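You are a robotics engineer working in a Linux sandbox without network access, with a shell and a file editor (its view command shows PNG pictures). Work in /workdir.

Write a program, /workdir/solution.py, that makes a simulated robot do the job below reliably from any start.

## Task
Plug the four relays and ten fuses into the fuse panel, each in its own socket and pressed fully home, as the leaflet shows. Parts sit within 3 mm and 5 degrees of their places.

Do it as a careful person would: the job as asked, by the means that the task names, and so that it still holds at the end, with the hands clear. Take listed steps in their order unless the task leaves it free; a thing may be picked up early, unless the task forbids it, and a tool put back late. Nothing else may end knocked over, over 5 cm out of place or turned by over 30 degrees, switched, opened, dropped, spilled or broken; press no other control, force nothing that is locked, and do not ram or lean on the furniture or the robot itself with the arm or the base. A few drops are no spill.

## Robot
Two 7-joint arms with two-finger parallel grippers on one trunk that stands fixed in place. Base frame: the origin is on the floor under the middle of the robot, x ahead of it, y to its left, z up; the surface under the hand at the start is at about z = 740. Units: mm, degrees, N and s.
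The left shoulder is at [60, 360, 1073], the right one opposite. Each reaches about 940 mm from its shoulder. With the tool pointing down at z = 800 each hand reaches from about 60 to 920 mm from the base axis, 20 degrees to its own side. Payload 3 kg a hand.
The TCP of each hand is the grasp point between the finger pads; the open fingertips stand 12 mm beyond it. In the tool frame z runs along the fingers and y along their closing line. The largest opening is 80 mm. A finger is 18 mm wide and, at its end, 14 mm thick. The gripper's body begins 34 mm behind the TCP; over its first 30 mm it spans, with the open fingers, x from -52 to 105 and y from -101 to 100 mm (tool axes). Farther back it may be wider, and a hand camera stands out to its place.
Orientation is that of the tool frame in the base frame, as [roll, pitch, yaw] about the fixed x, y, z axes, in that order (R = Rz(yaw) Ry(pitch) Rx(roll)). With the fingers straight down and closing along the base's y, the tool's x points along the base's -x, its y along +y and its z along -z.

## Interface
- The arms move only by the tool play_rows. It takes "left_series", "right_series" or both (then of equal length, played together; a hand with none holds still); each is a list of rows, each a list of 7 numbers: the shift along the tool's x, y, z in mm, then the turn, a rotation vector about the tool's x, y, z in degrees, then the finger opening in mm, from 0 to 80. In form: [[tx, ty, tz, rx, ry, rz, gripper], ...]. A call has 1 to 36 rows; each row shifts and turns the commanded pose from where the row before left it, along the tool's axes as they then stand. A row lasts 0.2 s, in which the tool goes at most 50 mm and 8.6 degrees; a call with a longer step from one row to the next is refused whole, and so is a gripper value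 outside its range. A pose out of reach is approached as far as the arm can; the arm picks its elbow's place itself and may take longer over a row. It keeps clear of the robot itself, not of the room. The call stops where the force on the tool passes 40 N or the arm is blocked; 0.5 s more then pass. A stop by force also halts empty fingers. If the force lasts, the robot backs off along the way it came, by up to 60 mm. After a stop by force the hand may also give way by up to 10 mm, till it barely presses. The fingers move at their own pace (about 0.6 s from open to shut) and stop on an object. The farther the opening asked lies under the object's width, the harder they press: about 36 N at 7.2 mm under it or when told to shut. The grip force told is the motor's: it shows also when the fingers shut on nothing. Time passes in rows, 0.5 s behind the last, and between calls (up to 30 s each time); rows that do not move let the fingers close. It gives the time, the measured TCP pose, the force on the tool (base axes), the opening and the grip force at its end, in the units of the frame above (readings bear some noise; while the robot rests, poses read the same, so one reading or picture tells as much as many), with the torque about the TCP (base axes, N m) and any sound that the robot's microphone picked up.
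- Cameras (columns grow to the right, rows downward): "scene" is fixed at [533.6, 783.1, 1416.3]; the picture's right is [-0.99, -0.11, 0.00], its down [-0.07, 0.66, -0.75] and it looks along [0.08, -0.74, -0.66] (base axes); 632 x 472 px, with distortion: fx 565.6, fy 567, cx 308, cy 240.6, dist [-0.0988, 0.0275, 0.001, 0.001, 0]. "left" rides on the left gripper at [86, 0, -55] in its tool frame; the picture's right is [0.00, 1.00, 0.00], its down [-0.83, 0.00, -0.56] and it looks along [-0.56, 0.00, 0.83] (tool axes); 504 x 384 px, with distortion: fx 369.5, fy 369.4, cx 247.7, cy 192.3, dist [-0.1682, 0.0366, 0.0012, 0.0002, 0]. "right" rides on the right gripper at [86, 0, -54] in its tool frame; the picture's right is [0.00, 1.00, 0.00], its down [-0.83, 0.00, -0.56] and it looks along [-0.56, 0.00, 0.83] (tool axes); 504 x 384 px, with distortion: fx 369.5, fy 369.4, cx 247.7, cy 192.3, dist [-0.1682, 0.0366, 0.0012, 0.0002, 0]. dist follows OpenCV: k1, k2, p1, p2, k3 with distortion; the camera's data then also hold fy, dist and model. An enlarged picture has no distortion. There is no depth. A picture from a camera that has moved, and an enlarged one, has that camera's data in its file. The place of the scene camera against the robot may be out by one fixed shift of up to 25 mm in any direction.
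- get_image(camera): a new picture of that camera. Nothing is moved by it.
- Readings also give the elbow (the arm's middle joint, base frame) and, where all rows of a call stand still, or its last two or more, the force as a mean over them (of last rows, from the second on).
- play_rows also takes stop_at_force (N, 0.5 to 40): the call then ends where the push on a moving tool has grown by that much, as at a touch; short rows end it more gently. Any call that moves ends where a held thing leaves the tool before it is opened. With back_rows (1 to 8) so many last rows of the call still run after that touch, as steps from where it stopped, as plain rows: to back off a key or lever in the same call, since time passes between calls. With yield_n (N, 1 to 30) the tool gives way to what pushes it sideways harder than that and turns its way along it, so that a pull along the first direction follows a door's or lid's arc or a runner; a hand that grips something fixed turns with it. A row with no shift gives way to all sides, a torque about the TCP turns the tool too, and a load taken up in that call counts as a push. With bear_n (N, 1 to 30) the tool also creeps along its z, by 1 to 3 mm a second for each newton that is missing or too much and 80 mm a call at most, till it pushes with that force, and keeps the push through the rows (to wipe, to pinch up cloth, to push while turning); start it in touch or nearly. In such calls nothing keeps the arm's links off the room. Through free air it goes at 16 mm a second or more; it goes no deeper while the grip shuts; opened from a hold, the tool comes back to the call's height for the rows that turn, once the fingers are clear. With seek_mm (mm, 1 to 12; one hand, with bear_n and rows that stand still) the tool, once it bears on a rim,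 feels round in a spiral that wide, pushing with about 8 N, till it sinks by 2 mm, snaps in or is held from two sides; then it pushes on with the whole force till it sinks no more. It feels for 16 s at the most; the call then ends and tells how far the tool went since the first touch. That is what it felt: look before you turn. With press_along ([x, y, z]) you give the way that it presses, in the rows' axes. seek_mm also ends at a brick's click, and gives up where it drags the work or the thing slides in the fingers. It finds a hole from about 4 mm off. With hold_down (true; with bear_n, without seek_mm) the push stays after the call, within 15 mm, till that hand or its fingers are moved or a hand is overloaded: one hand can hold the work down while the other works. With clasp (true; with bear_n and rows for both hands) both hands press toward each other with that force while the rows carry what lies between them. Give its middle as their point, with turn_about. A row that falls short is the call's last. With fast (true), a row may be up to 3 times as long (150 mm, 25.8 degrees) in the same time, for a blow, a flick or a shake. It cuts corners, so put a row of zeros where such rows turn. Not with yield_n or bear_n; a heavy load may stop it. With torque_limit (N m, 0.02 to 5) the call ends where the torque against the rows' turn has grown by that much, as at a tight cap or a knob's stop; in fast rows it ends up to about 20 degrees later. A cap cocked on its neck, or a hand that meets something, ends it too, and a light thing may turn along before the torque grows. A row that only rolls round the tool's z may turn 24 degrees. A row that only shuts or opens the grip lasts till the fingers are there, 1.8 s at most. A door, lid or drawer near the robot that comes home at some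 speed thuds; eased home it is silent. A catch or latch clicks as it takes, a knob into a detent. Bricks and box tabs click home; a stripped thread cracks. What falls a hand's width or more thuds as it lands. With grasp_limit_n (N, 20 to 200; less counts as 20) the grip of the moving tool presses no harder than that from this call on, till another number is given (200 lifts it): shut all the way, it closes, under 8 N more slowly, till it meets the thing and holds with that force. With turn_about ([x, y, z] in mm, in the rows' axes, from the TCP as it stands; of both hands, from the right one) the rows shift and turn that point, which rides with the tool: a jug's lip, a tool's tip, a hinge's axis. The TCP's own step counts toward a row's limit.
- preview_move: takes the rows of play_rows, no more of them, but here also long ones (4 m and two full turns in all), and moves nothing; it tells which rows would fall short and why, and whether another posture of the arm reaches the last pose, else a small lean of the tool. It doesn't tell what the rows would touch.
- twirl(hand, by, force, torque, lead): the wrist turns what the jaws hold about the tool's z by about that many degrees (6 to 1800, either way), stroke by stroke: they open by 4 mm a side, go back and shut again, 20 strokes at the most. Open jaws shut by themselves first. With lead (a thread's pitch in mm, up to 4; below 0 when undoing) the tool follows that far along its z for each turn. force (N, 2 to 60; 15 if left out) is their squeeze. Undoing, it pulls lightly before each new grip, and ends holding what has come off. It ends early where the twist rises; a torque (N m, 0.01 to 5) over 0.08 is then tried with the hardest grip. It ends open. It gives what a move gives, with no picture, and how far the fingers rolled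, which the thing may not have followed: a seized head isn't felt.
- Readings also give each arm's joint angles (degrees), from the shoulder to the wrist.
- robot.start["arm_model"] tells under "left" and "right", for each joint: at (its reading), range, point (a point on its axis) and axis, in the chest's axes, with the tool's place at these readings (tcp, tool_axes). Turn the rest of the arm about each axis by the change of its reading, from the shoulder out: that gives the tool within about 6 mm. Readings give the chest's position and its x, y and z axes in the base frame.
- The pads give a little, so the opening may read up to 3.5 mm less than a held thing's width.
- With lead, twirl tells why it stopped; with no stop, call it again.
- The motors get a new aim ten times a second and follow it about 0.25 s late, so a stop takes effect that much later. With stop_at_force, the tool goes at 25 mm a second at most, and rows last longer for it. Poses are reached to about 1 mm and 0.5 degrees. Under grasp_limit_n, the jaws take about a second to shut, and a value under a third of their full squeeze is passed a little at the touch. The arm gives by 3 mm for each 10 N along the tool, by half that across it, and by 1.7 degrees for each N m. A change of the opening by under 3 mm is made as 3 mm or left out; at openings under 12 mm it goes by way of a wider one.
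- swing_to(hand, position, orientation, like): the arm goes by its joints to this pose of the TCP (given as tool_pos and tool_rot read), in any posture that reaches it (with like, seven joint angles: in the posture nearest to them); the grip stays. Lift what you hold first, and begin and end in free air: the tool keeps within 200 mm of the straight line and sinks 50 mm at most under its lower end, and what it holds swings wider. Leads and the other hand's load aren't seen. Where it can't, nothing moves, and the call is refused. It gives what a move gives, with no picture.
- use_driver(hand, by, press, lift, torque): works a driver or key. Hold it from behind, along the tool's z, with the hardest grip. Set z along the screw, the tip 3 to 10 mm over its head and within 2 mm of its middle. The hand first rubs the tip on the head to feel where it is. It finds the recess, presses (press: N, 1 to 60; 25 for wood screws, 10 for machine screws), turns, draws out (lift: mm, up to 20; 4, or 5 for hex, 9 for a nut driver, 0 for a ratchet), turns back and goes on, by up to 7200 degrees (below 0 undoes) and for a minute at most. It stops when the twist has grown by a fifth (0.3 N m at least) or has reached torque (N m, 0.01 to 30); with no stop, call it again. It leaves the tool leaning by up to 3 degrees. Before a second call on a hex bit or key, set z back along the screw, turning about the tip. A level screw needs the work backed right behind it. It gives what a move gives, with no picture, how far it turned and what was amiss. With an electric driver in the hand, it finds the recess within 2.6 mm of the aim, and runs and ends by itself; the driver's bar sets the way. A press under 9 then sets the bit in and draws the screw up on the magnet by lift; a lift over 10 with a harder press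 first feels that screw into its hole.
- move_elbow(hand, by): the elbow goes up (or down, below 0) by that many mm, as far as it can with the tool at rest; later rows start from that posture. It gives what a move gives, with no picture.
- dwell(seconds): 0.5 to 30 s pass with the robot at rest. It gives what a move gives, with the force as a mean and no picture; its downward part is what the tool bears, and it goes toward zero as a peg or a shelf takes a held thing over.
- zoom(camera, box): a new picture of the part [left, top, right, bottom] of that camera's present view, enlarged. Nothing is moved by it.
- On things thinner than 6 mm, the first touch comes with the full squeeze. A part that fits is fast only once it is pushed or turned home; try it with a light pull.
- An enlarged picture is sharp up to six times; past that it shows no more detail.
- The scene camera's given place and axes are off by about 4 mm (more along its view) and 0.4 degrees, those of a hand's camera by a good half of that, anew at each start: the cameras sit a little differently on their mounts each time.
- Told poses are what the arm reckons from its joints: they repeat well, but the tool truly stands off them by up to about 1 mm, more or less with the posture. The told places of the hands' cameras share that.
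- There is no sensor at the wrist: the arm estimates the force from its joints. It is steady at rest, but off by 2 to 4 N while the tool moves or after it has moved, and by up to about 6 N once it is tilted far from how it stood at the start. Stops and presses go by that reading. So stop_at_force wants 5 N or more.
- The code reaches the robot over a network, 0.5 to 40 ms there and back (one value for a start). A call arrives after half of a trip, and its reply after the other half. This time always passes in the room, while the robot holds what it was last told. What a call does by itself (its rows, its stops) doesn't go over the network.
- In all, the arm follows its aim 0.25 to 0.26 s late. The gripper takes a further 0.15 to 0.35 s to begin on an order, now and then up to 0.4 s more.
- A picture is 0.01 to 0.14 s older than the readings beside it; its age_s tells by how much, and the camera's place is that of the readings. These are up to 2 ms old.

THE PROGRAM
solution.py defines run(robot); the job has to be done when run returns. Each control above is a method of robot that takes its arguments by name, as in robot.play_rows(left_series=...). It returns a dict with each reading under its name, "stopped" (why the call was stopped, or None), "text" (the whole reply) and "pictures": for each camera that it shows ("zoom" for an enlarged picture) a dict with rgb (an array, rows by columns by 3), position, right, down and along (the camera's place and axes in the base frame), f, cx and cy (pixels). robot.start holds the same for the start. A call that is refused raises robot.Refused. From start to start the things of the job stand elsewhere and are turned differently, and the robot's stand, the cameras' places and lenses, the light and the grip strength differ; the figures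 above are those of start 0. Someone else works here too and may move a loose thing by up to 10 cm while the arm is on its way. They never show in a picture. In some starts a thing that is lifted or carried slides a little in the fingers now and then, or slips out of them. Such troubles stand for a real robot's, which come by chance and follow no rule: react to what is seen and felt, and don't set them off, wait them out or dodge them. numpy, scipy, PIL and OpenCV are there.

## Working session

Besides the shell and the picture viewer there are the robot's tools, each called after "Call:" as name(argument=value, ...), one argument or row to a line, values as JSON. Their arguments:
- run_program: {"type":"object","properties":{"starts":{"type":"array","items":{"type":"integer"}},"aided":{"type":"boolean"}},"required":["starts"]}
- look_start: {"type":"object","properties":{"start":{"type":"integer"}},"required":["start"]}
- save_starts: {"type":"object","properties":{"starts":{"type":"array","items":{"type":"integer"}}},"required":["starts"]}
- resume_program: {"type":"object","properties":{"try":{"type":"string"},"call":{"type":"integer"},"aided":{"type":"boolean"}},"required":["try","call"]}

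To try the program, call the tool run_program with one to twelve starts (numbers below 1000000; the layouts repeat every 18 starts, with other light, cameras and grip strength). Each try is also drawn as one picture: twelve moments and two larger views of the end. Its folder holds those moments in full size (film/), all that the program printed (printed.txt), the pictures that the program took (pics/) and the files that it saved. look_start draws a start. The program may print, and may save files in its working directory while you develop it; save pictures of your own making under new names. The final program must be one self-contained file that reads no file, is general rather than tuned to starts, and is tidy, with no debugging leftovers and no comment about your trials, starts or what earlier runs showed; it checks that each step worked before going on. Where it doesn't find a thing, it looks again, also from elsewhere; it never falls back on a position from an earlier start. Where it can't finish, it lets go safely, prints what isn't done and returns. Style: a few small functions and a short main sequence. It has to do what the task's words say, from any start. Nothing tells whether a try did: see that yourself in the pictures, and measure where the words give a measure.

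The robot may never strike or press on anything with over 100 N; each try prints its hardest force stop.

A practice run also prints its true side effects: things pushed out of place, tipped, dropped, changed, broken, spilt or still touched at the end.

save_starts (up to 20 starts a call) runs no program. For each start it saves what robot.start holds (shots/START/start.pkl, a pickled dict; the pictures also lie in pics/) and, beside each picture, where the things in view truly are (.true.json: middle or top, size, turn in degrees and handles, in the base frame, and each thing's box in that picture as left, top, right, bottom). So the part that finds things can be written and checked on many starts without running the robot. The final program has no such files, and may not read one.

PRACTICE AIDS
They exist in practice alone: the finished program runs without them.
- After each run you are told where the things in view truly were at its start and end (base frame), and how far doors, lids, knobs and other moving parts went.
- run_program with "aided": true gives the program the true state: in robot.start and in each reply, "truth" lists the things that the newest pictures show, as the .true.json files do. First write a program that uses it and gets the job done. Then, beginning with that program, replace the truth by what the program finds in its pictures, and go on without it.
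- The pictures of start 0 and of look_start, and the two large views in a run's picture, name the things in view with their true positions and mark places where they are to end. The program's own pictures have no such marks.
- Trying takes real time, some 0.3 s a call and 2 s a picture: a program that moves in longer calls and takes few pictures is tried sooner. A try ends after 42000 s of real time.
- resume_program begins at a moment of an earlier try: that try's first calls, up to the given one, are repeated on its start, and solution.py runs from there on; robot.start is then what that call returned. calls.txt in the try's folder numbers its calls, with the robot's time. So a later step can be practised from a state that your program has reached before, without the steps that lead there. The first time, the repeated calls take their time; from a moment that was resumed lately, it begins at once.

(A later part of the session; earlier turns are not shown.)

```bash
cd /workdir && cat src/c_see.py src/d_locate.py
```

```text
# ---------------------------------------------------------------- pictures and model fitting

# Hues as log(red / green) and log(green / blue); greys as ranges of log brightness against the table's wood.
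HUES = {"wood": (0.12, 0.19), "green": (-0.78, 0.62), "yellow": (0.15, 1.25), "blue": (-0.65, -0.54),
        "orange": (0.59, 1.05), "red": (1.2, 0.14), "brown": (0.43, 0.42), "purple": (0.46, -0.69)}
GREYS = {"black": (-3, -0.15), "grey": (-0.65, 0.45), "metal": (-0.55, 3), "white": (-0.3, 3), "plain": (-3, 0.45)}


class View:
    """An undistorted picture of a hand's camera, with the poses of camera and tool."""

    def __init__(self, picture, arm):
        self.rgb, self.f = picture["rgb"], picture["f"]
        self.centre = np.array([picture["cx"], picture["cy"]]) - 0.5
        self.tool, self.pose = arm.pose, arm.pose @ arm.lens
        self.fingers = placed(self.tool, finger_boxes(arm.width))
        self.tone = np.log(cv2.GaussianBlur(self.rgb.astype(np.float32), (0, 0), 0.8) + 25)
        logs = np.log(cv2.GaussianBlur(self.rgb.astype(np.float32), (0, 0), 0.7) + 12)
        self.chroma, light = -np.diff(logs, axis=2) - np.float32(arm.cast), logs.mean(2)
        wood = likeness(self, "wood") > 0.5
        self.light = light - (np.median(light[wood]) if wood.mean() > 0.05 else 5.2)

    @property
    def eye(self):
        return self.pose[:3, 3]

    def nudged(self, pixels):
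        other = copy.copy(self)
        other.centre = self.centre + pixels
        return other

    def project(self, points):
        local = (points - self.eye) @ self.pose[:3, :3]
        return self.centre + self.f * local[..., :2] / np.maximum(local[..., 2:], 1)

    def on_level(self, pixels, z):
        """Where the pixels' rays meet a level plane."""
        rays = ((pixels - self.centre) / self.f) @ self.pose[:3, :2].T + self.pose[:3, 2]
        return self.eye + rays * ((z - self.eye[2]) / np.minimum(rays[..., 2:], -1e-3))

    def scale(self, point):
        """Pixels for a millimetre at that point."""
        return self.f / max((point - self.eye) @ self.pose[:3, 2], 1)

    def inside(self, pixels, margin=3):
        return ((pixels > margin) & (pixels < np.array(self.rgb.shape[1::-1]) - 1 - margin)).all(-1)

    def sees(self, points, blockers):
        return self.inside(self.project(points)) & ~hidden(points, self.eye, blockers + self.fingers)

    def normals(self, points, ways):
        along = unit(self.project(points + 0.1 * ways) - self.project(points))
        return along[:, ::-1] * [-1, 1]


def likeness(view, colour):
    """For each pixel, from 0 to 1, how much it looks like that colour; "blank" is where there is no print."""
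    if colour == "blank":
        lines = cv2.morphologyEx(view.light, cv2.MORPH_TOPHAT, np.ones((7, 7)))
        return np.clip(1.5 - cv2.dilate(lines, np.ones((5, 5))) / 0.15, 0, 1)
    if colour in HUES:
        hue = np.float32(HUES[colour])
        depth = np.clip(view.chroma @ hue / (hue @ hue), *((0.9, 1.1) if colour == "wood" else (0.75, 1.6)))[..., None]
        return np.exp(-(norm(view.chroma - depth * hue, axis=2) / (0.07 + 0.16 * norm(hue) * depth[..., 0])) ** 4)
    plain = np.clip(2.2 - 13 * (view.chroma @ unit(np.float32(HUES["wood"]))), 0, 1) * (norm(view.chroma, axis=2) < 0.3)
    low, high = GREYS[colour]
    return plain * np.clip(np.minimum(view.light - low, high - view.light) / 0.2 + 0.5, 0, 1)


def camera_pose(picture):
    pose = shift(*picture["position"])
    pose[:3, :3] = Rotation.from_matrix(np.c_[picture["right"], picture["down"], picture["along"]]).as_matrix()
    return pose


def sample(image, pixels):
    pixels = np.ascontiguousarray(pixels, np.float32)
    return cv2.remap(image, pixels, None, cv2.INTER_LINEAR, borderMode=cv2.BORDER_REPLICATE)


Match = namedtuple("Match", "view points normals pixels weights")


def match_lines(view, points, normals, reach, ridge):
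    """Search across model lines for the picture's bright lines (ridge) or edges."""
    pixels, count = view.project(points), int(max(reach, 2) * 2) + 5
    steps = np.arange(-count, count + 1) * 0.5
    profile = sample(view.tone, pixels[:, None] + steps[:, None] * normals[:, None])
    if ridge:
        line = gaussian_filter1d(profile.mean(2), max(1.0, 0.5 * view.scale(points.mean(0))), axis=1)
        strength = line - np.percentile(line, 20, axis=1, keepdims=True)
    else:
        profile = np.exp(profile)
        strength = 4 * norm(gaussian_filter1d(profile / profile.mean(1, keepdims=True), 1.0, axis=1, order=1), axis=2)
    peaks = (strength[:, 1:-1] >= strength[:, :-2]) & (strength[:, 1:-1] > strength[:, 2:])
    appeal = peaks * np.sqrt(np.abs(strength[:, 1:-1])) * np.exp(-0.7 * (steps[1:-1] / max(reach, 2)) ** 2)
    rows, best = np.arange(len(points)), appeal.argmax(1) + 1
    before, top, after = (strength[rows, best + k] for k in (-1, 0, 1))
    found = steps[best] + np.clip(0.25 * (after - before) / (2 * top - before - after + 1e-6), -0.25, 0.25)
    weights = np.clip((top - 0.04) / 0.12, 0, 1) * peaks.any(1)
    return Match(view, points, normals, pixels + found[:, None] * normals, weights)


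def misses(match):
    """How many pixels each matched model point lies off its line in the picture."""
    return ((match.pixels - match.view.project(match.points)) * match.normals).sum(1)


def best_step(matches, pivot, slack, gone, tolerance):
    """The twist about the pivot, and each view's nudge, that fit the matches best; slack bounds gone plus step."""
    rows, errors, weights = [], [], []
    for k, m in enumerate(matches):
        if m:
            pull = np.stack([((m.view.project(m.points + 0.01 * e) - m.view.project(m.points)) * m.normals).sum(1)
                             for e in np.eye(3)], 1) / 0.01
            nudge = np.kron(np.eye(len(matches))[k], m.normals * m.view.scale(pivot))
            grain = max(tolerance * m.view.scale(pivot), 0.4)
            rows.append(np.hstack([pull, np.radians(np.cross(m.points - pivot, pull)), nudge]) / grain)
            errors.append(misses(m) / grain)
            weights.append(m.weights)
    rows, errors, weights = np.vstack(rows), np.concatenate(errors), np.concatenate(weights)
    step, stiffness = np.zeros(len(slack)), 1 / np.square(slack)
    for _ in range(5):
        weighted = rows.T * weights / (1 + (errors - rows @ step) ** 2)
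        step = np.linalg.solve(weighted @ rows + np.diag(stiffness), weighted @ errors - stiffness * gone)
    return step


def fit(matcher, views, guess, pivot, reaches, slack):
    """Draw a pose to the views' lines over ever shorter reaches (mm). Several views may disagree a little."""
    slack = np.r_[slack, np.full(2 * len(views), 0.7 if len(views) > 1 else 1e-3)]
    pose, gone = guess, np.zeros(len(slack))
    for reach in reaches + reaches[-1:]:
        here = apply(pose, pivot)
        matches = [matcher(view.nudged(by * view.scale(here)), pose, reach) for view, by in zip(views, gone[6:].reshape(-1, 2))]
        if not any(matches):
            break
        step = best_step(matches, here, slack, gone, reach / 4)
        pose, gone = shift(*here) @ twist(step) @ shift(*-here) @ pose, gone + step
    return pose, [m for m in matches if m]


def agreement(matches, tolerance):
    """The share of the visible model points that have a line of the picture within so many mm."""
    hits = [m.weights * (np.abs(misses(m)) < max(1, tolerance * m.view.scale(m.points.mean(0)))) for m in matches]
    return np.concatenate(hits).mean() if hits else 0.0


def outline(shape, pose, view, blockers):
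    """A part's visible edge points, their normals in the picture, and which are on its contour."""
    points = apply(pose, shape.edges[:, :3])
    one, two = shape.edges[:, 3:6] @ pose[:3, :3].T, shape.edges[:, 6:9] @ pose[:3, :3].T
    rays, ways = view.eye - points, np.cross(one, two)
    faces = ((one * rays).sum(1) > 0).astype(int) + ((two * rays).sum(1) > 0)
    out = unit(np.cross(ways, rays))
    out *= np.sign((out * (one + two)).sum(1))[:, None]
    points = points + shape.edges[:, 9:] * np.where(faces[:, None] == 1, out, unit(one + two))
    keep = (faces == 1) | (faces == 2) & ~shape.metal
    keep[keep] = view.sees(points[keep], blockers)
    keep[keep] = ~hidden((points + (0.15 + shape.edges[:, 9:] / 2) * unit(one + two))[keep], view.eye, placed(pose, shape.boxes))
    normals = view.normals(points[keep], ways[keep])
    normals *= np.sign(((view.project(points + out) - view.project(points))[keep] * normals).sum(1) + 1e-9)[:, None]
    return points[keep], normals, (faces == 1)[keep], shape.metal[keep]


def fit_part(shape, views, guess, blockers, slack, reaches=(3, 3, 2, 2, 1.5, 1, 0.7, 0.5), pivot=None):
    """A part's pose by its contour, and the share of the contour that the views confirm."""
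    def matcher(view, pose, reach):
        points, normals, contour, _ = outline(shape, pose, view, blockers)
        if contour.sum() >= 6:
            return match_lines(view, points[contour], normals[contour], reach * view.scale(pose[:3, 3]), False)

    pose, matches = fit(matcher, views, guess, shape.middle if pivot is None else pivot, reaches, slack)
    return pose, agreement(matches, 0.4)


def fit_panel(view, guess, blockers, slack=(3, 3, 3, 0.3, 0.3, 1), reaches=(2, 2, 1.5, 1, 0.8)):
    """The panel's pose by its print, and how many of the print's points the view confirms."""
    def matcher(view, pose, reach):
        points = apply(pose, PRINT)
        seen = view.sees(points + 0.5 * UP, blockers)
        if seen.sum() >= 12:
            normals = view.normals(points[seen], PRINT_WAYS[seen] @ pose[:3, :3].T)
            return match_lines(view, points[seen], normals, reach * view.scale(points[seen].mean(0)), True)

    pose, matches = fit(matcher, [view], guess, apply(inv(guess), view.on_level(view.centre, guess[2, 3])), reaches, slack)
    return pose, agreement(matches, 0.5), sum(len(m.points) for m in matches)


def level_grid(centre, reach, step):
    """A square of points on the centre's level, indexed by x and y."""
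    steps = np.arange(-reach, reach + step / 2, step)
    return centre + np.stack(np.meshgrid(steps, steps, [0.0], indexing="ij"), -1)[:, :, 0]


def best_places(image, grid, pattern, yaws, count):
    """The poses at which a pattern fits best on an image of the grid, with their scores."""
    size, places = len(pattern), []
    image = np.pad(image.astype(np.float32), size // 2)
    for yaw in yaws:
        turned = cv2.warpAffine(pattern.astype(np.float32), cv2.getRotationMatrix2D((size // 2,) * 2, yaw, 1), (size, size))
        score = cv2.matchTemplate(image, turned, cv2.TM_CCORR) / pattern[pattern > 0].sum()
        peaks = np.argwhere((score == cv2.dilate(score, np.ones((7, 7)))) & (score >= 0.6 * score.max()))
        places += [(score[i, j], shift(*grid[i, j]) @ turn(z=yaw)) for i, j in peaks[:200]]
    return sorted(places, key=lambda place: -place[0])[:count]


def find_panel(view, z):
    """The panel's pose by its print, and how well that fits."""
    grid = level_grid(view.on_level(view.centre, z), 260, 1)
    grey = cv2.GaussianBlur(view.tone.mean(2), (0, 0), 0.3 * view.scale(grid[260, 260]))
    flat = sample(grey, view.project(grid))
    lines = np.minimum(cv2.morphologyEx(flat, cv2.MORPH_TOPHAT, np.ones((4, 4))), 0.15) * view.inside(view.project(grid))
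    pattern = np.zeros((241, 241))
    pattern[tuple(np.round(PRINT[:, :2] + 120).astype(int).T)] = 1
    pattern = cv2.GaussianBlur(pattern, (0, 0), 1.3) - cv2.GaussianBlur(pattern, (0, 0), 3)
    tries = []
    for _, guess in best_places(lines, grid, pattern, np.arange(-30, 31, 2.0), 8):
        pose, share, count = fit_panel(view, guess, [], (9, 9, 9, 0.3, 0.3, 5), (3, 3, 2, 2, 1.5, 1))
        tries.append((pose, share * min(1, count / (0.7 * len(PRINT)))))
    return max(tries, key=lambda found: found[1])


def find_fingers(view, opening):
    """Where the camera sees the point between its own fingers, by the seams of their dark tips (camera frame)."""
    seam = np.array([(8.55, opening / 2 + 9.55, z) for z in np.linspace(-3, 6, 10)]
                    + [(x, opening / 2 + 7.7, -6.1) for x in np.linspace(-5.5, 5.5, 10)])
    seam, best = np.vstack([seam, seam * [1, -1, 1]]), np.zeros(3)
    for step in (1.0, 0.4, 0.1):
        offsets = best + step * np.array(list(itertools.product(range(-8, 9), repeat=3)))
        contrast = sum(np.sign(out) * sample(view.tone.mean(2), view.project(apply(
            view.tool, seam + offsets[:, None] + out * np.sign(seam * [0, 1, 0])))) for out in (-1, -0.4, 0.4, 1))
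        best = offsets[contrast.sum(1).argmax()]
    return apply(inv(view.pose) @ view.tool, best)


def calibrate(views, panel, fingers, lens):
    """The camera's true pose on the tool and the panel's pose, from the fingers and a panel of known height."""
    fits = [(view, *find_panel(view, panel[2, 3])) for view in views]
    seen = [(view.tool, inv(view.pose) @ fit_panel(view, pose, [], (4, 4, 4, 1.5, 1.5, 1), (1.5, 1, 0.8, 0.6))[0])
            for view, pose, quality in fits if quality > 0.6]
    if len(seen) < 2:
        raise Trouble("the panel's print is not clear")

    def residuals(guess):
        camera, pose = lens @ twist(guess[:6]), panel @ twist(guess[6:])
        errors = [untwist(inv(pose) @ tool @ camera @ local) / [0.5, 0.5, 0.5, 0.1, 0.1, 0.1] for tool, local in seen]
        return np.concatenate(errors + [apply(camera, fingers) / 0.15,
                                        guess / [3, 3, 4, 0.3, 0.3, 0.3, 20, 20, 0.3, 0.02, 0.02, 5]])

    best = least_squares(residuals, np.zeros(12), loss="soft_l1").x
    return lens @ twist(best[:6]), panel @ twist(best[6:])

# ---------------------------------------------------------------- a part's pose from close pictures

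class Clues:
    """Small maps of a view: edge strength in eight directions, then likeness to the part's colour and to metal."""

    PAD = 40

    def __init__(self, view, part, near, blockers, fineness):
        self.view, self.shape, self.blockers = view, part.shape, blockers
        self.zoom = min(1.0, fineness / view.scale(near))
        down, right = np.gradient(self.shrunk(view.tone), axis=(0, 1))
        total = np.sqrt((down ** 2 + right ** 2).sum(2)) + 1e-6
        maps = []
        for angle in np.arange(8) * np.pi / 8:
            across = norm(right * np.cos(angle) + down * np.sin(angle), axis=2)
            maps.append(cv2.GaussianBlur(np.tanh(across / 0.06) * (across / total) ** 6, (0, 0), 0.6))
        maps += [self.shrunk(likeness(view, colour)) for colour in (part.colour, "metal")]
        self.maps = np.pad(np.float32(maps), [(0, 0), (self.PAD,) * 2, (self.PAD,) * 2])

    def shrunk(self, image):
        return cv2.resize(image, None, fx=self.zoom, fy=self.zoom, interpolation=cv2.INTER_AREA)

    def scores(self, pose, offsets):
        """How well the maps bear out the part at this pose, moved by each of the offsets."""
        points, normals, contour, metal = outline(self.shape, pose, self.view, self.blockers)
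        middle = apply(pose, self.shape.middle)
        pixels, outward = self.view.project(points), normals * self.view.scale(middle)
        rim, pins = contour & ~metal, contour & metal
        ways = np.round(np.arctan2(normals[:, 1], normals[:, 0]) / (np.pi / 8)).astype(int) % 8
        probes = [(rim, 0, ways, 1.0), (pins, 0, ways, 0.7), (~contour, 0, ways, 0.3), (rim, -1.2, 8, 0.6), (rim, 1.2, 8, -0.5),
                  (pins, -0.4, 9, 0.3), (pins, 1.0, 9, -0.3)]
        spots = np.vstack([(pixels + out * outward)[which] for which, out, _, _ in probes])
        layers = np.concatenate([np.broadcast_to(layer, len(pixels))[which] for which, _, layer, _ in probes])
        weights = np.concatenate([np.full(which.sum(), weight, np.float32) for which, _, _, weight in probes])
        moves = np.round((self.view.project(middle + offsets) - self.view.project(middle)) * self.zoom).astype(int)
        moves, back = np.unique(np.clip(moves, 9 - self.PAD, self.PAD - 9) @ [1, self.maps.shape[2]], return_inverse=True)
        x, y = (np.round((spots + 0.5) * self.zoom - 0.5).astype(int) + self.PAD).T
        cells = np.ravel_multi_index((layers, y, x), self.maps.shape, mode="clip")
        found = weights @ self.maps.take(cells[:, None] + moves, mode="clip") - 0.4 * weights[layers < 8].sum()
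        return found[back] / self.shape.rim


def lying(shape):
    """The poses in which a part rests on the level z = 0 with its middle over the origin."""
    sides = [turn(y=90) @ turn(z=roll) for roll in (90, 0, 270, 180)[:4 // len(shape.turns)]]
    turned = [rest @ shift(*-shape.middle) for rest in sides + [turn(x=180), np.eye(4)]]
    return [shift(z=-lowest(shape, rest)) @ rest for rest in turned]


def lowest(shape, pose):
    return min((b.pose[2, 3] - np.abs(b.pose[2, :3]) @ b.half) for b in placed(pose, shape.boxes))


def locate(part, views, foot, floor, blockers):
    """The pose of a part that lies about the point foot, and how well the views bear it out."""
    shape = part.shape
    step = shape.radius / 16
    coarse = [Clues(view, part, foot, blockers, 1.1 / step) for view in views]
    offsets = np.array(list(itertools.product(step * np.arange(-13, 14), step * np.arange(-13, 14), (-6, -3, 0, 3, 6))))
    offsets = offsets[foot[2] + offsets[:, 2] > floor - 1]
    guesses = []
    for rest, yaw in itertools.product(lying(shape), range(0, 360, 9)):
        pose = shift(*foot) @ turn(z=yaw) @ rest
        scores = sum(clues.scores(pose, offsets) for clues in coarse) - 0.002 * np.abs(offsets[:, 2])
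        guesses.append((scores.max(), shift(*offsets[scores.argmax()]) @ pose))
    guesses.sort(key=lambda guess: -guess[0])
    fine = [Clues(view, part, foot, blockers, 2.5) for view in views]
    play = level_grid(np.zeros(3), 1.2, 0.4).reshape(-1, 3)

    def refined(guess, tilt):
        pose, share = fit_part(shape, views, guess, blockers, (3, 3, 1.5, tilt, tilt, 6))
        leaning = np.abs(pose[2, :3]).max() < 0.999
        return np.mean([clues.scores(pose, play).max() for clues in fine]) - 0.06 * leaning, share, pose

    best = max((refined(guess, tilt) for _, guess in guesses[:6] for tilt in (0.02, 5)), key=lambda found: found[0])
    about = shift(*shape.middle)
    flipped = [refined(best[2] @ about @ turn(*flip) @ inv(about), tilt) for flip in [(0, 0, 0)] + shape.flips for tilt in (0.02, 5)]
    score, share, pose = max([best] + flipped, key=lambda found: found[0])
    return pose, score, share


def relocate(part, view, pose, blockers, reach, turns):
    """A part's pose by one view, on the level of an expected pose and within reach of it or of its turned twins."""
    middle = apply(pose, part.shape.middle)
    clues = Clues(view, part, middle, blockers, 25 / reach)
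    offsets = level_grid(np.zeros(3), reach, reach / 25).reshape(-1, 3)
    guesses = []
    for rotation in turns:
        guess = shift(*middle) @ turn(*rotation) @ shift(*-middle) @ pose
        scores = clues.scores(guess, offsets) - 0.004 * norm(offsets, axis=1) - 0.002 * norm(rotation)
        guesses.append((scores.max(), shift(*offsets[scores.argmax()]) @ guess))
    return max(guesses, key=lambda guess: guess[0])[::-1]
```

```bash
cd /workdir && cat src/f_arm.py src/g_plan.py src/h_bench.py
```

```text
# ---------------------------------------------------------------- the arms

def ball_grid(xs, ys, zs, radius):
    return np.array([(*p, radius) for p in itertools.product(xs, ys, zs)], float)


# Balls (x, y, z, radius) that fill the gripper's body, its block, its camera and the wrist.
HAND = np.vstack([ball_grid((-9, 9), np.linspace(-91, 91, 11), (-45, -60, -85), 11),
                  ball_grid((-46, -34), (-12, 0, 12), (-51, -63, -75), 7),
                  ball_grid((89,), (-6, 6), (-65,), 18), ball_grid((45, 65), (0,), (-85,), 14),
                  ball_grid((0,), (0,), (-135, -170), 46), ball_grid((0,), (-75, 75), (-120,), 28)])
FINGER = np.vstack([ball_grid((-7, -2.4, 2.4, 7), (2, 7, 12.4), (9, 4, -3), 2), ball_grid((-5, 0, 5), (2, 7, 12.4), (10,), 2),
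                    ball_grid((-5, 5), (13,), (-11,), 5), ball_grid((-5, 5), (20,), (-20, -30), 6.5)])
SEEDS = np.array([[a, 25, -a / 3, 110, b, 60, c] for a, b in ((10, 0), (60, 20), (50, -125), (10, 120))
                  for c in (-160, -50, 70)], float)
HOME = np.array([-9, -28, 0, 140, 0, 68, -9], float)


def finger_balls(opening):
    one = FINGER + [0, opening / 2, 0, 0]
    return np.vstack([one, one * [1, -1, 1, 1]])


def room(tools, balls, boxes):
    """For each tool pose, the least distance of the balls that ride with it from the boxes."""
    points = balls[:, :3] @ tools[:, :3, :3].transpose(0, 2, 1) + tools[:, None, :3, 3]
    return (gap(points, boxes) - balls[:, 3]).min(1)


class Arm:
    """An arm with gripper and camera: aim is its commanded pose, pose the measured one, hold that of a part in the tool frame."""

    def __init__(self, robot, hand):
        self.robot, self.hand, self.chain = robot, hand, Chain(robot.start, hand)
        self.side = 1 if hand == "left" else -1
        self.read(robot.start)
        self.aim, self.opening, self.hold = self.pose, 80.0, None
        self.optics = robot.start["pictures"][hand]
        self.lens, self.cast = inv(self.pose) @ camera_pose(self.optics), np.zeros(2)

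    def read(self, reply):
        self.pose = shift(*reply[self.hand + "_tool_pos"])
        self.pose[:3, :3] = Rotation.from_euler("xyz", reply[self.hand + "_tool_rot"], degrees=True).as_matrix()
        self.joints = np.array(reply[self.hand + "_joint angles"])
        self.force = np.array(reply[self.hand + "_contact_force"])
        self.width, self.stopped = reply[self.hand + "_grip_width"], reply["stopped"]
        self.heard = reply.get("heard")

    def rows(self, goal, step):
        """Rows that take the aim to the goal; the robot reads them in tenths."""
        start, change = self.aim, untwist(inv(self.aim) @ goal)
        count = max(1, int(np.ceil(max(norm(change[:3]) / step, norm(change[3:]) / min(8, step)))))
        for k in range(1, count + 1):
            row = np.round(untwist(inv(self.aim) @ start @ twist(change * k / count)), 1)
            self.aim = self.aim @ twist(row)
            yield [*row.tolist(), self.opening]

    def line(self, *goals, step=30.0, **options):
        """Straight moves through the goals; False where a force stopped them."""
        way = unit(goals[-1][:3, 3] - ((self.aim,) + goals)[-2][:3, 3])
        rows = [row for goal in goals for row in self.rows(goal, step)]
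        for first in range(0, len(rows), 36):
            self.read(self.robot.play_rows(**{self.hand + "_series": rows[first:first + 36]}, **options))
            if self.stopped:
                self.aim = shift(*way * ((self.pose[:3, 3] - self.aim[:3, 3]) @ way)) @ self.aim
                break
        off = untwist(inv(self.aim) @ self.pose)
        if norm(off[:3]) > 3 + 1.2 * norm(self.force) or norm(off[3:]) > 4 + 0.2 * norm(self.force):
            self.aim = self.pose
        return not self.stopped

    def grip(self, opening):
        self.opening = float(np.clip(opening, 0, 80))
        self.line(self.aim)

    def touch(self, goal, force=6.0, step=2.0):
        """Feel toward the goal; True where something was met."""
        return not self.line(goal, step=step, stop_at_force=force)

    def room(self, joints, boxes):
        """For each posture, the least distance of the arm's links and the gripper's body from the boxes."""
        points, _, tools = self.chain.forward(joints)
        links = np.stack([points[:, 3] + t * (points[:, 4] - points[:, 3]) for t in (0, 0.35, 0.7, 1)]
                         + [points[:, 6] - 110 * tools[:, :3, 2]], 1)
        arm = (gap(links, boxes) - [85, 70, 75, 90, 62]).min(1)
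        return np.minimum(arm, room(tools, HAND, boxes))

    def postures(self, goals, boxes):
        """The easiest posture for each goal that keeps the arm off the boxes, and its cost."""
        seeds = np.vstack([SEEDS, self.joints])
        joints, cost = self.chain.solve(np.repeat(goals, len(seeds), 0), np.tile(seeds, (len(goals), 1)))
        fine = np.isfinite(cost)
        if fine.any():
            cost[fine] += np.where(self.room(joints[fine], boxes) > 2, 0, np.inf)
        cost = (cost + np.abs(joints - self.joints).max(1) / 300).reshape(len(goals), -1)
        best = cost.argmin(1)
        return joints.reshape(len(goals), -1, 7)[np.arange(len(goals)), best], cost.min(1)

    def clear(self, start, end, boxes):
        """Whether the joints can go straight from one posture to the other."""
        joints = np.linspace(start, end, 8 + int(np.abs(end - start).max() / 3))
        tips = np.vstack([finger_balls(self.opening)[::3], [0, 0, 15, 22 * (self.hold is not None)]])
        free = np.minimum(self.room(joints, boxes), room(self.chain.forward(joints)[2], tips, boxes))
        return free.min() > min(25, free[[0, -1]].min() - 3)

    def route(self, joints, boxes):
        """The postures by way of which the arm gets to this one, rising where it has to."""
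        ends = np.array([self.joints, joints])
        ways = [[]]
        for rise in (50, 120, 220):
            raised, cost = self.chain.solve(shift(-rise / 2, 0, rise) @ self.chain.forward(ends)[2], ends)
            raised = list(raised[np.isfinite(cost)])
            ways += [[one] for one in raised] + [raised]
        for way in ways + [[HOME], raised[:1] + [HOME] + raised[1:]]:
            path = [self.joints, *way, joints]
            if all(self.clear(a, b, boxes) for a, b in zip(path, path[1:])):
                return path[1:]
        raise Trouble("no free way for the arm")

    def swing(self, joints, goal=None):
        """One move by the joints: in halves where the tool would stray far from a straight line, by rows where it is refused."""
        tools = self.chain.forward(np.linspace(self.joints, joints, 9))[2]
        stray = tools[:, :3, 3] - np.linspace(tools[0, :3, 3], tools[-1, :3, 3], 9)
        if norm(stray, axis=1).max() > 140 or tools[:, 2, 3].min() < tools[[0, -1], 2, 3].min() - 30:
            self.swing((self.joints + joints) / 2)
            return self.swing(joints, goal)
        goal = tools[-1] if goal is None else goal
        angles = Rotation.from_matrix(goal[:3, :3]).as_euler("xyz", degrees=True)
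        try:
            self.read(self.robot.swing_to(hand=self.hand, position=goal[:3, 3].tolist(), orientation=angles.tolist(),
                                          like=joints.tolist()))
            self.aim = self.pose if self.stopped else goal
        except self.robot.Refused as e:
            log("REFUSED", self.hand, str(e), self.joints, joints, untwist(self.pose), untwist(goal))
            self.line(*tools[1:-1], goal)
            log("  after", self.joints, untwist(inv(goal) @ self.pose), self.stopped)
        if self.stopped or norm(untwist(inv(goal) @ self.pose)) > 6:
            log("STOPPED", self.hand, self.stopped, self.joints, joints, untwist(self.pose), untwist(goal), self.force)
            raise Trouble("the arm was stopped on its way")

    def travel(self, joints, boxes, goal=None):
        *way, last = self.route(joints, boxes)
        for posture in way:
            self.swing(posture)
        self.swing(last, goal)

    def go(self, goals, boxes, dislike=0.0):
        """Travel to the easiest of the goals and give its number."""
        joints, cost = self.postures(np.array(goals), boxes)
        best = np.argmin(cost + dislike)
        if not np.isfinite((cost + dislike)[best]):
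            raise Trouble("out of reach")
        self.travel(joints[best], boxes, goals[best])
        return best

    def approach(self, start, end, boxes):
        """Travel to a pose in the posture that suits the end of the straight move from there."""
        joints, cost = self.postures(end[None], boxes)
        joints, more = self.chain.solve(start[None], joints, 20)
        if not np.isfinite(cost + more):
            raise Trouble("out of reach")
        self.travel(joints[0], boxes, start)

    def view_from_above(self, point, distance, boxes, yaws=(0, -45, 45, -90, 90, -135, 135, 180), liked=30):
        """Take the camera to where it looks down on the point past the boxes."""
        choices = list(itertools.product(yaws, (30, 18, 6, -6)))
        goals = np.array([self.eye_on(point, distance, yaw, lean) for yaw, lean in choices])
        around = point + [(x, y, 0) for x in (-14, 0, 14) for y in (-14, 0, 14)]
        covered = np.array([hidden(around, (goal @ self.lens)[:3, 3], boxes).mean() for goal in goals])
        dislike = 6 * covered + np.abs(liked - np.array(choices)[:, 1]) / 20
        dislike[room(goals, finger_balls(self.opening), boxes) < 15] = np.inf
        self.go(goals, boxes, dislike)

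    def eye_on(self, point, distance, yaw, lean):
        """The tool pose that has the point in the middle of the picture."""
        tool = hand_pose((0, 0, 0), yaw, lean)
        return shift(*(point - apply(tool @ self.lens, [0, 0, distance]))) @ tool

    def look(self, point=None, span=None):
        """A picture: the whole view, or a span of so many mm round a point."""
        size = np.array(self.optics["rgb"].shape[1::-1], float)
        middle, half = size / 2, size / 2
        if point is not None:
            local = apply(inv(self.pose @ self.lens), point)
            flat = local[:2] / max(local[2], 1)
            bend = 1 + self.optics["dist"][0] * flat @ flat + self.optics["dist"][1] * (flat @ flat) ** 2
            half = half * np.clip(self.optics["f"] * span / max(local[2], 1) / size[1], 1 / 6, 1)
            middle = np.clip(self.optics["f"] * flat * bend + [self.optics["cx"], self.optics["cy"]], half, size - half)
        frame = np.round(np.r_[middle - half, middle + half]).astype(int).tolist()
        return View(self.robot.zoom(camera=self.hand, box=frame)["pictures"]["zoom"], self)


# ---------------------------------------------------------------- planning a part's way

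Grasps = namedtuple("Grasps", "tools widths plays kinds costs")
Plan = namedtuple("Plan", "arm tool width play goal")
TIP_GAP = 0.7
TILTS = np.arange(-50, 90, 10)
SLIDES_AND_TILTS = np.array([shift(x) @ turn(y=tilt) @ shift(z=-3) for x in np.arange(-15, 16, 1.5) for tilt in TILTS])


def near(boxes, point, reach):
    return [b for b in boxes if gap(point, [b]) < reach]


def sinking(tools):
    """The direction across the closing line that points down most."""
    return unit(tools[..., :3, 1] * tools[..., 2:3, 1] - UP)


def moved(tools, by):
    tools = tools.copy()
    tools[..., :3, 3] += by
    return tools


def tip_level(tools, opening):
    """The height of the fingertips' lowest corner."""
    return tools[..., 2, 3] + 12 * tools[..., 2, 2] - np.abs(tools[..., 2, :2]) @ [9, opening / 2 + 14.5]


def covered(tools, points):
    """For each tool pose, the share of the points that lie between the pads."""
    local = (points - tools[:, None, :3, 3]) @ tools[:, :3, :3]
    return np.clip(9.5 - np.abs(local[..., ::2] - [0, 3]), 0, 1).prod(2).mean(1)


def pad_grasps(shape, pose, axis, sign, askew):
    """Tool poses that close about along one axis of a part: with the width, their tilts and how well the pads hold."""
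    size = np.array([shape.width, shape.thickness, shape.height])
    width = size[axis] + shape.pin * (axis == 2)
    level = shift(*apply(pose, shape.middle - UP * (width - size[axis]) / 2))
    level[:3, 1] = turn(z=askew)[:3, :3] @ pose[:3, axis] * sign
    level[:3, 2] = sinking(level)
    level[:3, 0] = np.cross(level[:3, 1], level[:3, 2])
    tools = level @ SLIDES_AND_TILTS
    short = np.maximum(lowest(shape, pose) + TIP_GAP - tip_level(tools, width + 6), 0) / -level[2, 2]
    tools = np.vstack([moved(tools, -level[:3, 2] * (short[:, None] + rise)) for rise in (0, 1.5, 3, 6)])
    face = [np.linspace(0.5 - long / 2, long / 2 - 0.5, 9) if k != axis else [0] for k, long in enumerate(size)]
    area = covered(tools, apply(pose, shape.middle + list(itertools.product(*face)))) * size.prod() / size[axis]
    hold = area / min(0.7 * shape.height * shape.thickness, 220)
    if axis == 2:
        tips = [b.pose[:3, 3] + b.half * [t, t, -1] for b in shape.pins for t in np.linspace(-1, 1, 5)]
        hold = np.minimum(hold, 1.3 * covered(tools, apply(pose, tips)))
    return tools, width + 18 * np.sin(np.radians(abs(askew))), np.resize(TILTS, len(tools)), hold


def finger_room(tools, widths, plays, boxes):
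    """How far the fingers, shut or open by their play, stay from the boxes just before they are at each pose."""
    least = np.full(len(tools), 2.6)
    for side, out, back in itertools.product((-1, 1), (widths / 2, widths / 2 + plays), (2, 12)):
        finger = moved(tools, tools[:, :3, 1] * side * np.reshape(out, (-1, 1)) - sinking(tools) * back)
        least = np.minimum(least, room(finger, FINGER * [1, side, 1, 1], boxes))
    return least


def grasps(shape, pose, boxes, askews=(0,)):
    """The grasps of a part that keep the hand off the boxes, the best first."""
    found = []
    for axis, sign, askew in itertools.product(np.flatnonzero(np.abs(pose[2, :3]) < 0.6), (1, -1), askews):
        tools, width, tilts, hold = pad_grasps(shape, pose, axis, sign, askew)
        left = hold > 0.35
        left[left] = room(tools[left], HAND, near(boxes, pose[:3, 3], 200)) > 2
        weak = 3 * np.maximum(1 - hold, 0) - 0.1 * hold + (0, shape is not RELAY, 1.5)[axis] + abs(askew) / 10
        for play in (4.5, 2.5):
            numbers = np.flatnonzero(left)
            free = finger_room(tools[left], width, play, near(boxes, pose[:3, 3], 90))
            found += [(tools[k], width, play, 1000 * (2 * axis + (sign > 0)) + tilts[k], weak[k] + 1.5 * (2.6 - f) + (play < 4))
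                      for k, f in zip(numbers, free) if f > 0.9]
            left[left] = free < 2.6
    return Grasps(*map(np.array, zip(*sorted(found, key=lambda grasp: grasp[-1])))) if found else None


def stages(shape, panel, boxes):
    """Poses along the panel's front edge, head outward, where a level hand has room to take the part again."""
    found = []
    for y in np.arange(-98, 99, 14):
        pose = panel @ shift(PANEL_EDGE + 5 + shape.height, y, shape.thickness / 2) @ turn(y=-90)
        level = panel @ hand_pose((PANEL_EDGE + 5, y, max(12, shape.thickness / 2)), 180, 80)
        corners = apply(pose, list(itertools.product((0, 9), np.linspace(-1, 1, 9) * shape.width / 2, (0, -shape.pin))))
        if gap(corners + 2 * UP, boxes).min() > 1.9:
            cramped = room(np.array([level, moved(level, [-50, 0, 15])]), HAND, boxes).min() < 5
            found += [(pose @ turn(z=roll), 4 * cramped + abs(y + 56) / 100 + 4 * (shape is RELAY and roll != 90))
                      for roll in ((0, 90, 180, 270) if shape is RELAY else (90, 270))]
    return found


def firsts(kinds, wanted):
    """The numbers of the first wanted item of each kind."""
    return np.flatnonzero(wanted)[np.unique(kinds[wanted], return_index=True)[1]]


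def pairings(options, pose, goals, boxes, suits):
    """For each kind of grasp, the best grasp and goal that fit together: (cost, the grasp's number, goal)."""
    pairs = {}
    for goal, cost in goals:
        ends = goal @ inv(pose) @ options.tools
        numbers = firsts(options.kinds, suits(ends))
        numbers = numbers[room(ends[numbers], HAND, near(boxes, goal[:3, 3], 200)) > 2.5]
        free = finger_room(ends[numbers], options.widths[numbers], 2.5, near(boxes, goal[:3, 3], 90))
        for k in numbers[free > 1]:
            slant = np.arccos(np.clip(-np.array([options.tools[k, 2, 2], ends[k, 2, 2]]), -1, 1))
            pair = cost + options.costs[k] + 0.5 * slant[0] + 2 * slant[1] + goal[2, 2] * max(ends[k, 1, 0], 0), k, goal
            key = options.kinds[k], ends[k, 0, 0] + ends[k, 1, 0] > 0
            pairs[key] = min(pairs.get(key, pair), pair, key=lambda p: p[0])
    return sorted(pairs.values(), key=lambda p: p[0])


def reachable(arms, options, pose, pairs, boxes):
    """The cheapest of the pairs that an arm can carry out; the first arm is liked best."""
    for first in range(0, len(pairs), 24):
        costs, numbers, goals = map(np.array, zip(*pairs[first:first + 24]))
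        used, back = np.unique(numbers, return_inverse=True)
        tools = np.vstack([goals @ inv(pose) @ options.tools[numbers], options.tools[used]])
        strains = np.array([arm.postures(tools, boxes)[1] for arm in arms])
        totals = costs + strains[:, :len(costs)] + strains[:, len(costs):][:, back] + [[0], [0.7]]
        if np.isfinite(totals).any():
            arm, best = np.unravel_index(totals.argmin(), totals.shape)
            k = numbers[best]
            return Plan(arms[arm], options.tools[k], options.widths[k], options.plays[k], goals[best])


def plan_way(arms, part, pose, panel, boxes):
    """How to take a part to its socket with its pins in the camera's sight, or else to the panel's edge."""
    options = grasps(part.shape, pose, boxes)
    if options is None or options.costs[0] > 2.5:
        options = grasps(part.shape, pose, boxes, (0, -10, 10, -20, 20))
    if options is None:
        return None
    sockets = [(panel @ part.socket @ turn(z=angle), 0) for angle in part.shape.turns]
    for goals, suits in (
            (sockets, lambda ends: (ends[:, 2, 2] < -0.9) & (ends[:, 2, 0] < 0.1) & (tip_level(ends, 30) > panel[2, 3] + 2)),
            (stages(part.shape, panel, boxes), lambda ends: (ends[:, 2, 2] < -0.08) & (tip_level(ends, 30) > panel[2, 3]))):
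        plan = reachable(arms, options, pose, pairings(options, pose, goals, boxes, suits), boxes)
        if plan:
            return plan


def plan_drag(arms, shape, pose, boxes):
    """An arm, its pose with shut fingertips on a part, and the way along which it can draw the part into the open."""
    middle, points = apply(pose, shape.middle), apply(pose, shape.edges[::5, :3])
    standing = [b for b in near(boxes, middle, 250) if b.pose[2, 3] + np.abs(b.pose[2, :3]) @ b.half > points[:, 2].min() + 2]
    ways = np.array([turn(z=angle)[:3, 0] * 55 for angle in range(0, 360, 15)])
    scrape = gap(points + np.linspace(0.1, 1, 10)[:, None, None, None] * ways[:, None], standing).min((0, 2))
    costs = (np.maximum(min(gap(points, standing).min(), 2) - scrape, 0) - np.minimum(gap(middle + ways, standing), 60) / 20
             + np.maximum(np.abs(norm((middle + ways)[:, :2], axis=1) - 600) - 170, 0) / 15)
    choices = [(yaw, lean, x, y) for yaw in range(0, 360, 15) for y in (0, -9, 9)
               for lean, x in ((0, 0), (0, -6), (0, 6), (20, -8), (40, -8), (-20, 8))]
    tools = np.array([hand_pose((*middle[:2], points[:, 2].max()), yaw, lean) @ shift(-x, -y, -12) for yaw, lean, x, y in choices])
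    dislike = np.abs(choices) @ [0, 1 / 40, 1 / 20, 1 / 10]
    for way in ways[np.argsort(costs)[:8]]:
        free = np.min([room(moved(tools, way * t), np.vstack([HAND, finger_balls(0)]), standing) for t in (0, 0.3, 0.6, 1)], 0)
        numbers = np.flatnonzero(free > 1.5)
        if len(numbers):
            totals = np.array([arm.postures(tools[numbers], boxes)[1] for arm in arms]) + dislike[numbers] + 3 / free[numbers]
            arm, best = np.unravel_index(totals.argmin(), totals.shape)
            if np.isfinite(totals.min()):
                return arms[arm], tools[numbers[best]], way
    raise Trouble("no hand gets at it")


# ---------------------------------------------------------------- what is known of the table

class Bench:
    """The panel's pose, the boxes that stay, the parts' poses, and the two arms, of which only the first is at work."""

    def __init__(self, robot):
        self.arms = [Arm(robot, "right"), Arm(robot, "left")]
        self.panel, self.fixed, self.poses, self.home = None, [], {}, set()

    def place(self, panel, others):
        self.panel, self.fixed = panel, placed(panel, HOUSING + PLATE + BOLTS + CABLE + TABLE + WALLS) + others

    def loose(self):
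        return [part for part in PARTS if part.name in self.poses and part.name not in self.home]

    def missing(self, colour=None):
        return [part for part in PARTS if part.name not in self.poses and colour in (None, family(part))]

    def boxes(self, but=None):
        """All that is in the way, except for one part."""
        others = [part for part in PARTS if part is not but and part.name in self.poses]
        return sum((placed(self.poses[part.name], part.shape.boxes) for part in others), self.fixed)

    def use(self, arm):
        if arm is not self.arms[0]:
            self.arms[0].travel(HOME, self.boxes())
            self.arms.reverse()
        return arm

    def arm_for(self, point):
        return self.use(max(self.arms, key=lambda arm: arm.side * point[1] + 60 * (arm is self.arms[0])))

    def ground(self, points):
        """The points, each put on the highest level top that is under it."""
        levels = np.full(points.shape[:-1], self.panel[2, 3] - PANEL_HEIGHT)
        for b in self.fixed:
            top = b.pose[2, 3] + b.half[2]
            if b.half[:2].min() > 30 and top < self.panel[2, 3] + 1:
                over = (np.abs((points - b.pose[:3, 3]) @ b.pose[:3, :2]) < b.half[:2]).all(-1)
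                levels = np.maximum(levels, top * over)
        return np.concatenate([points[..., :2], levels[..., None]], -1)


def settled(shape, pose, boxes):
    """A pose that is nearly level, set exactly level on what is under it."""
    axis = np.abs(pose[2, :3]).argmax()
    if abs(pose[2, axis]) < 0.997:
        return pose
    middle = apply(pose, shape.middle)
    pose = shift(*middle) @ turn(*np.degrees(np.cross(pose[:3, axis] * np.sign(pose[2, axis]), UP))) @ shift(*-middle) @ pose
    tops = np.array([b.pose[2, 3] + b.half[2] for b in near(boxes, middle, shape.radius)] + [0.0]) - lowest(shape, pose)
    drop = tops[np.abs(tops).argmin()]
    return shift(z=drop) @ pose if abs(drop) < 2 else pose
```

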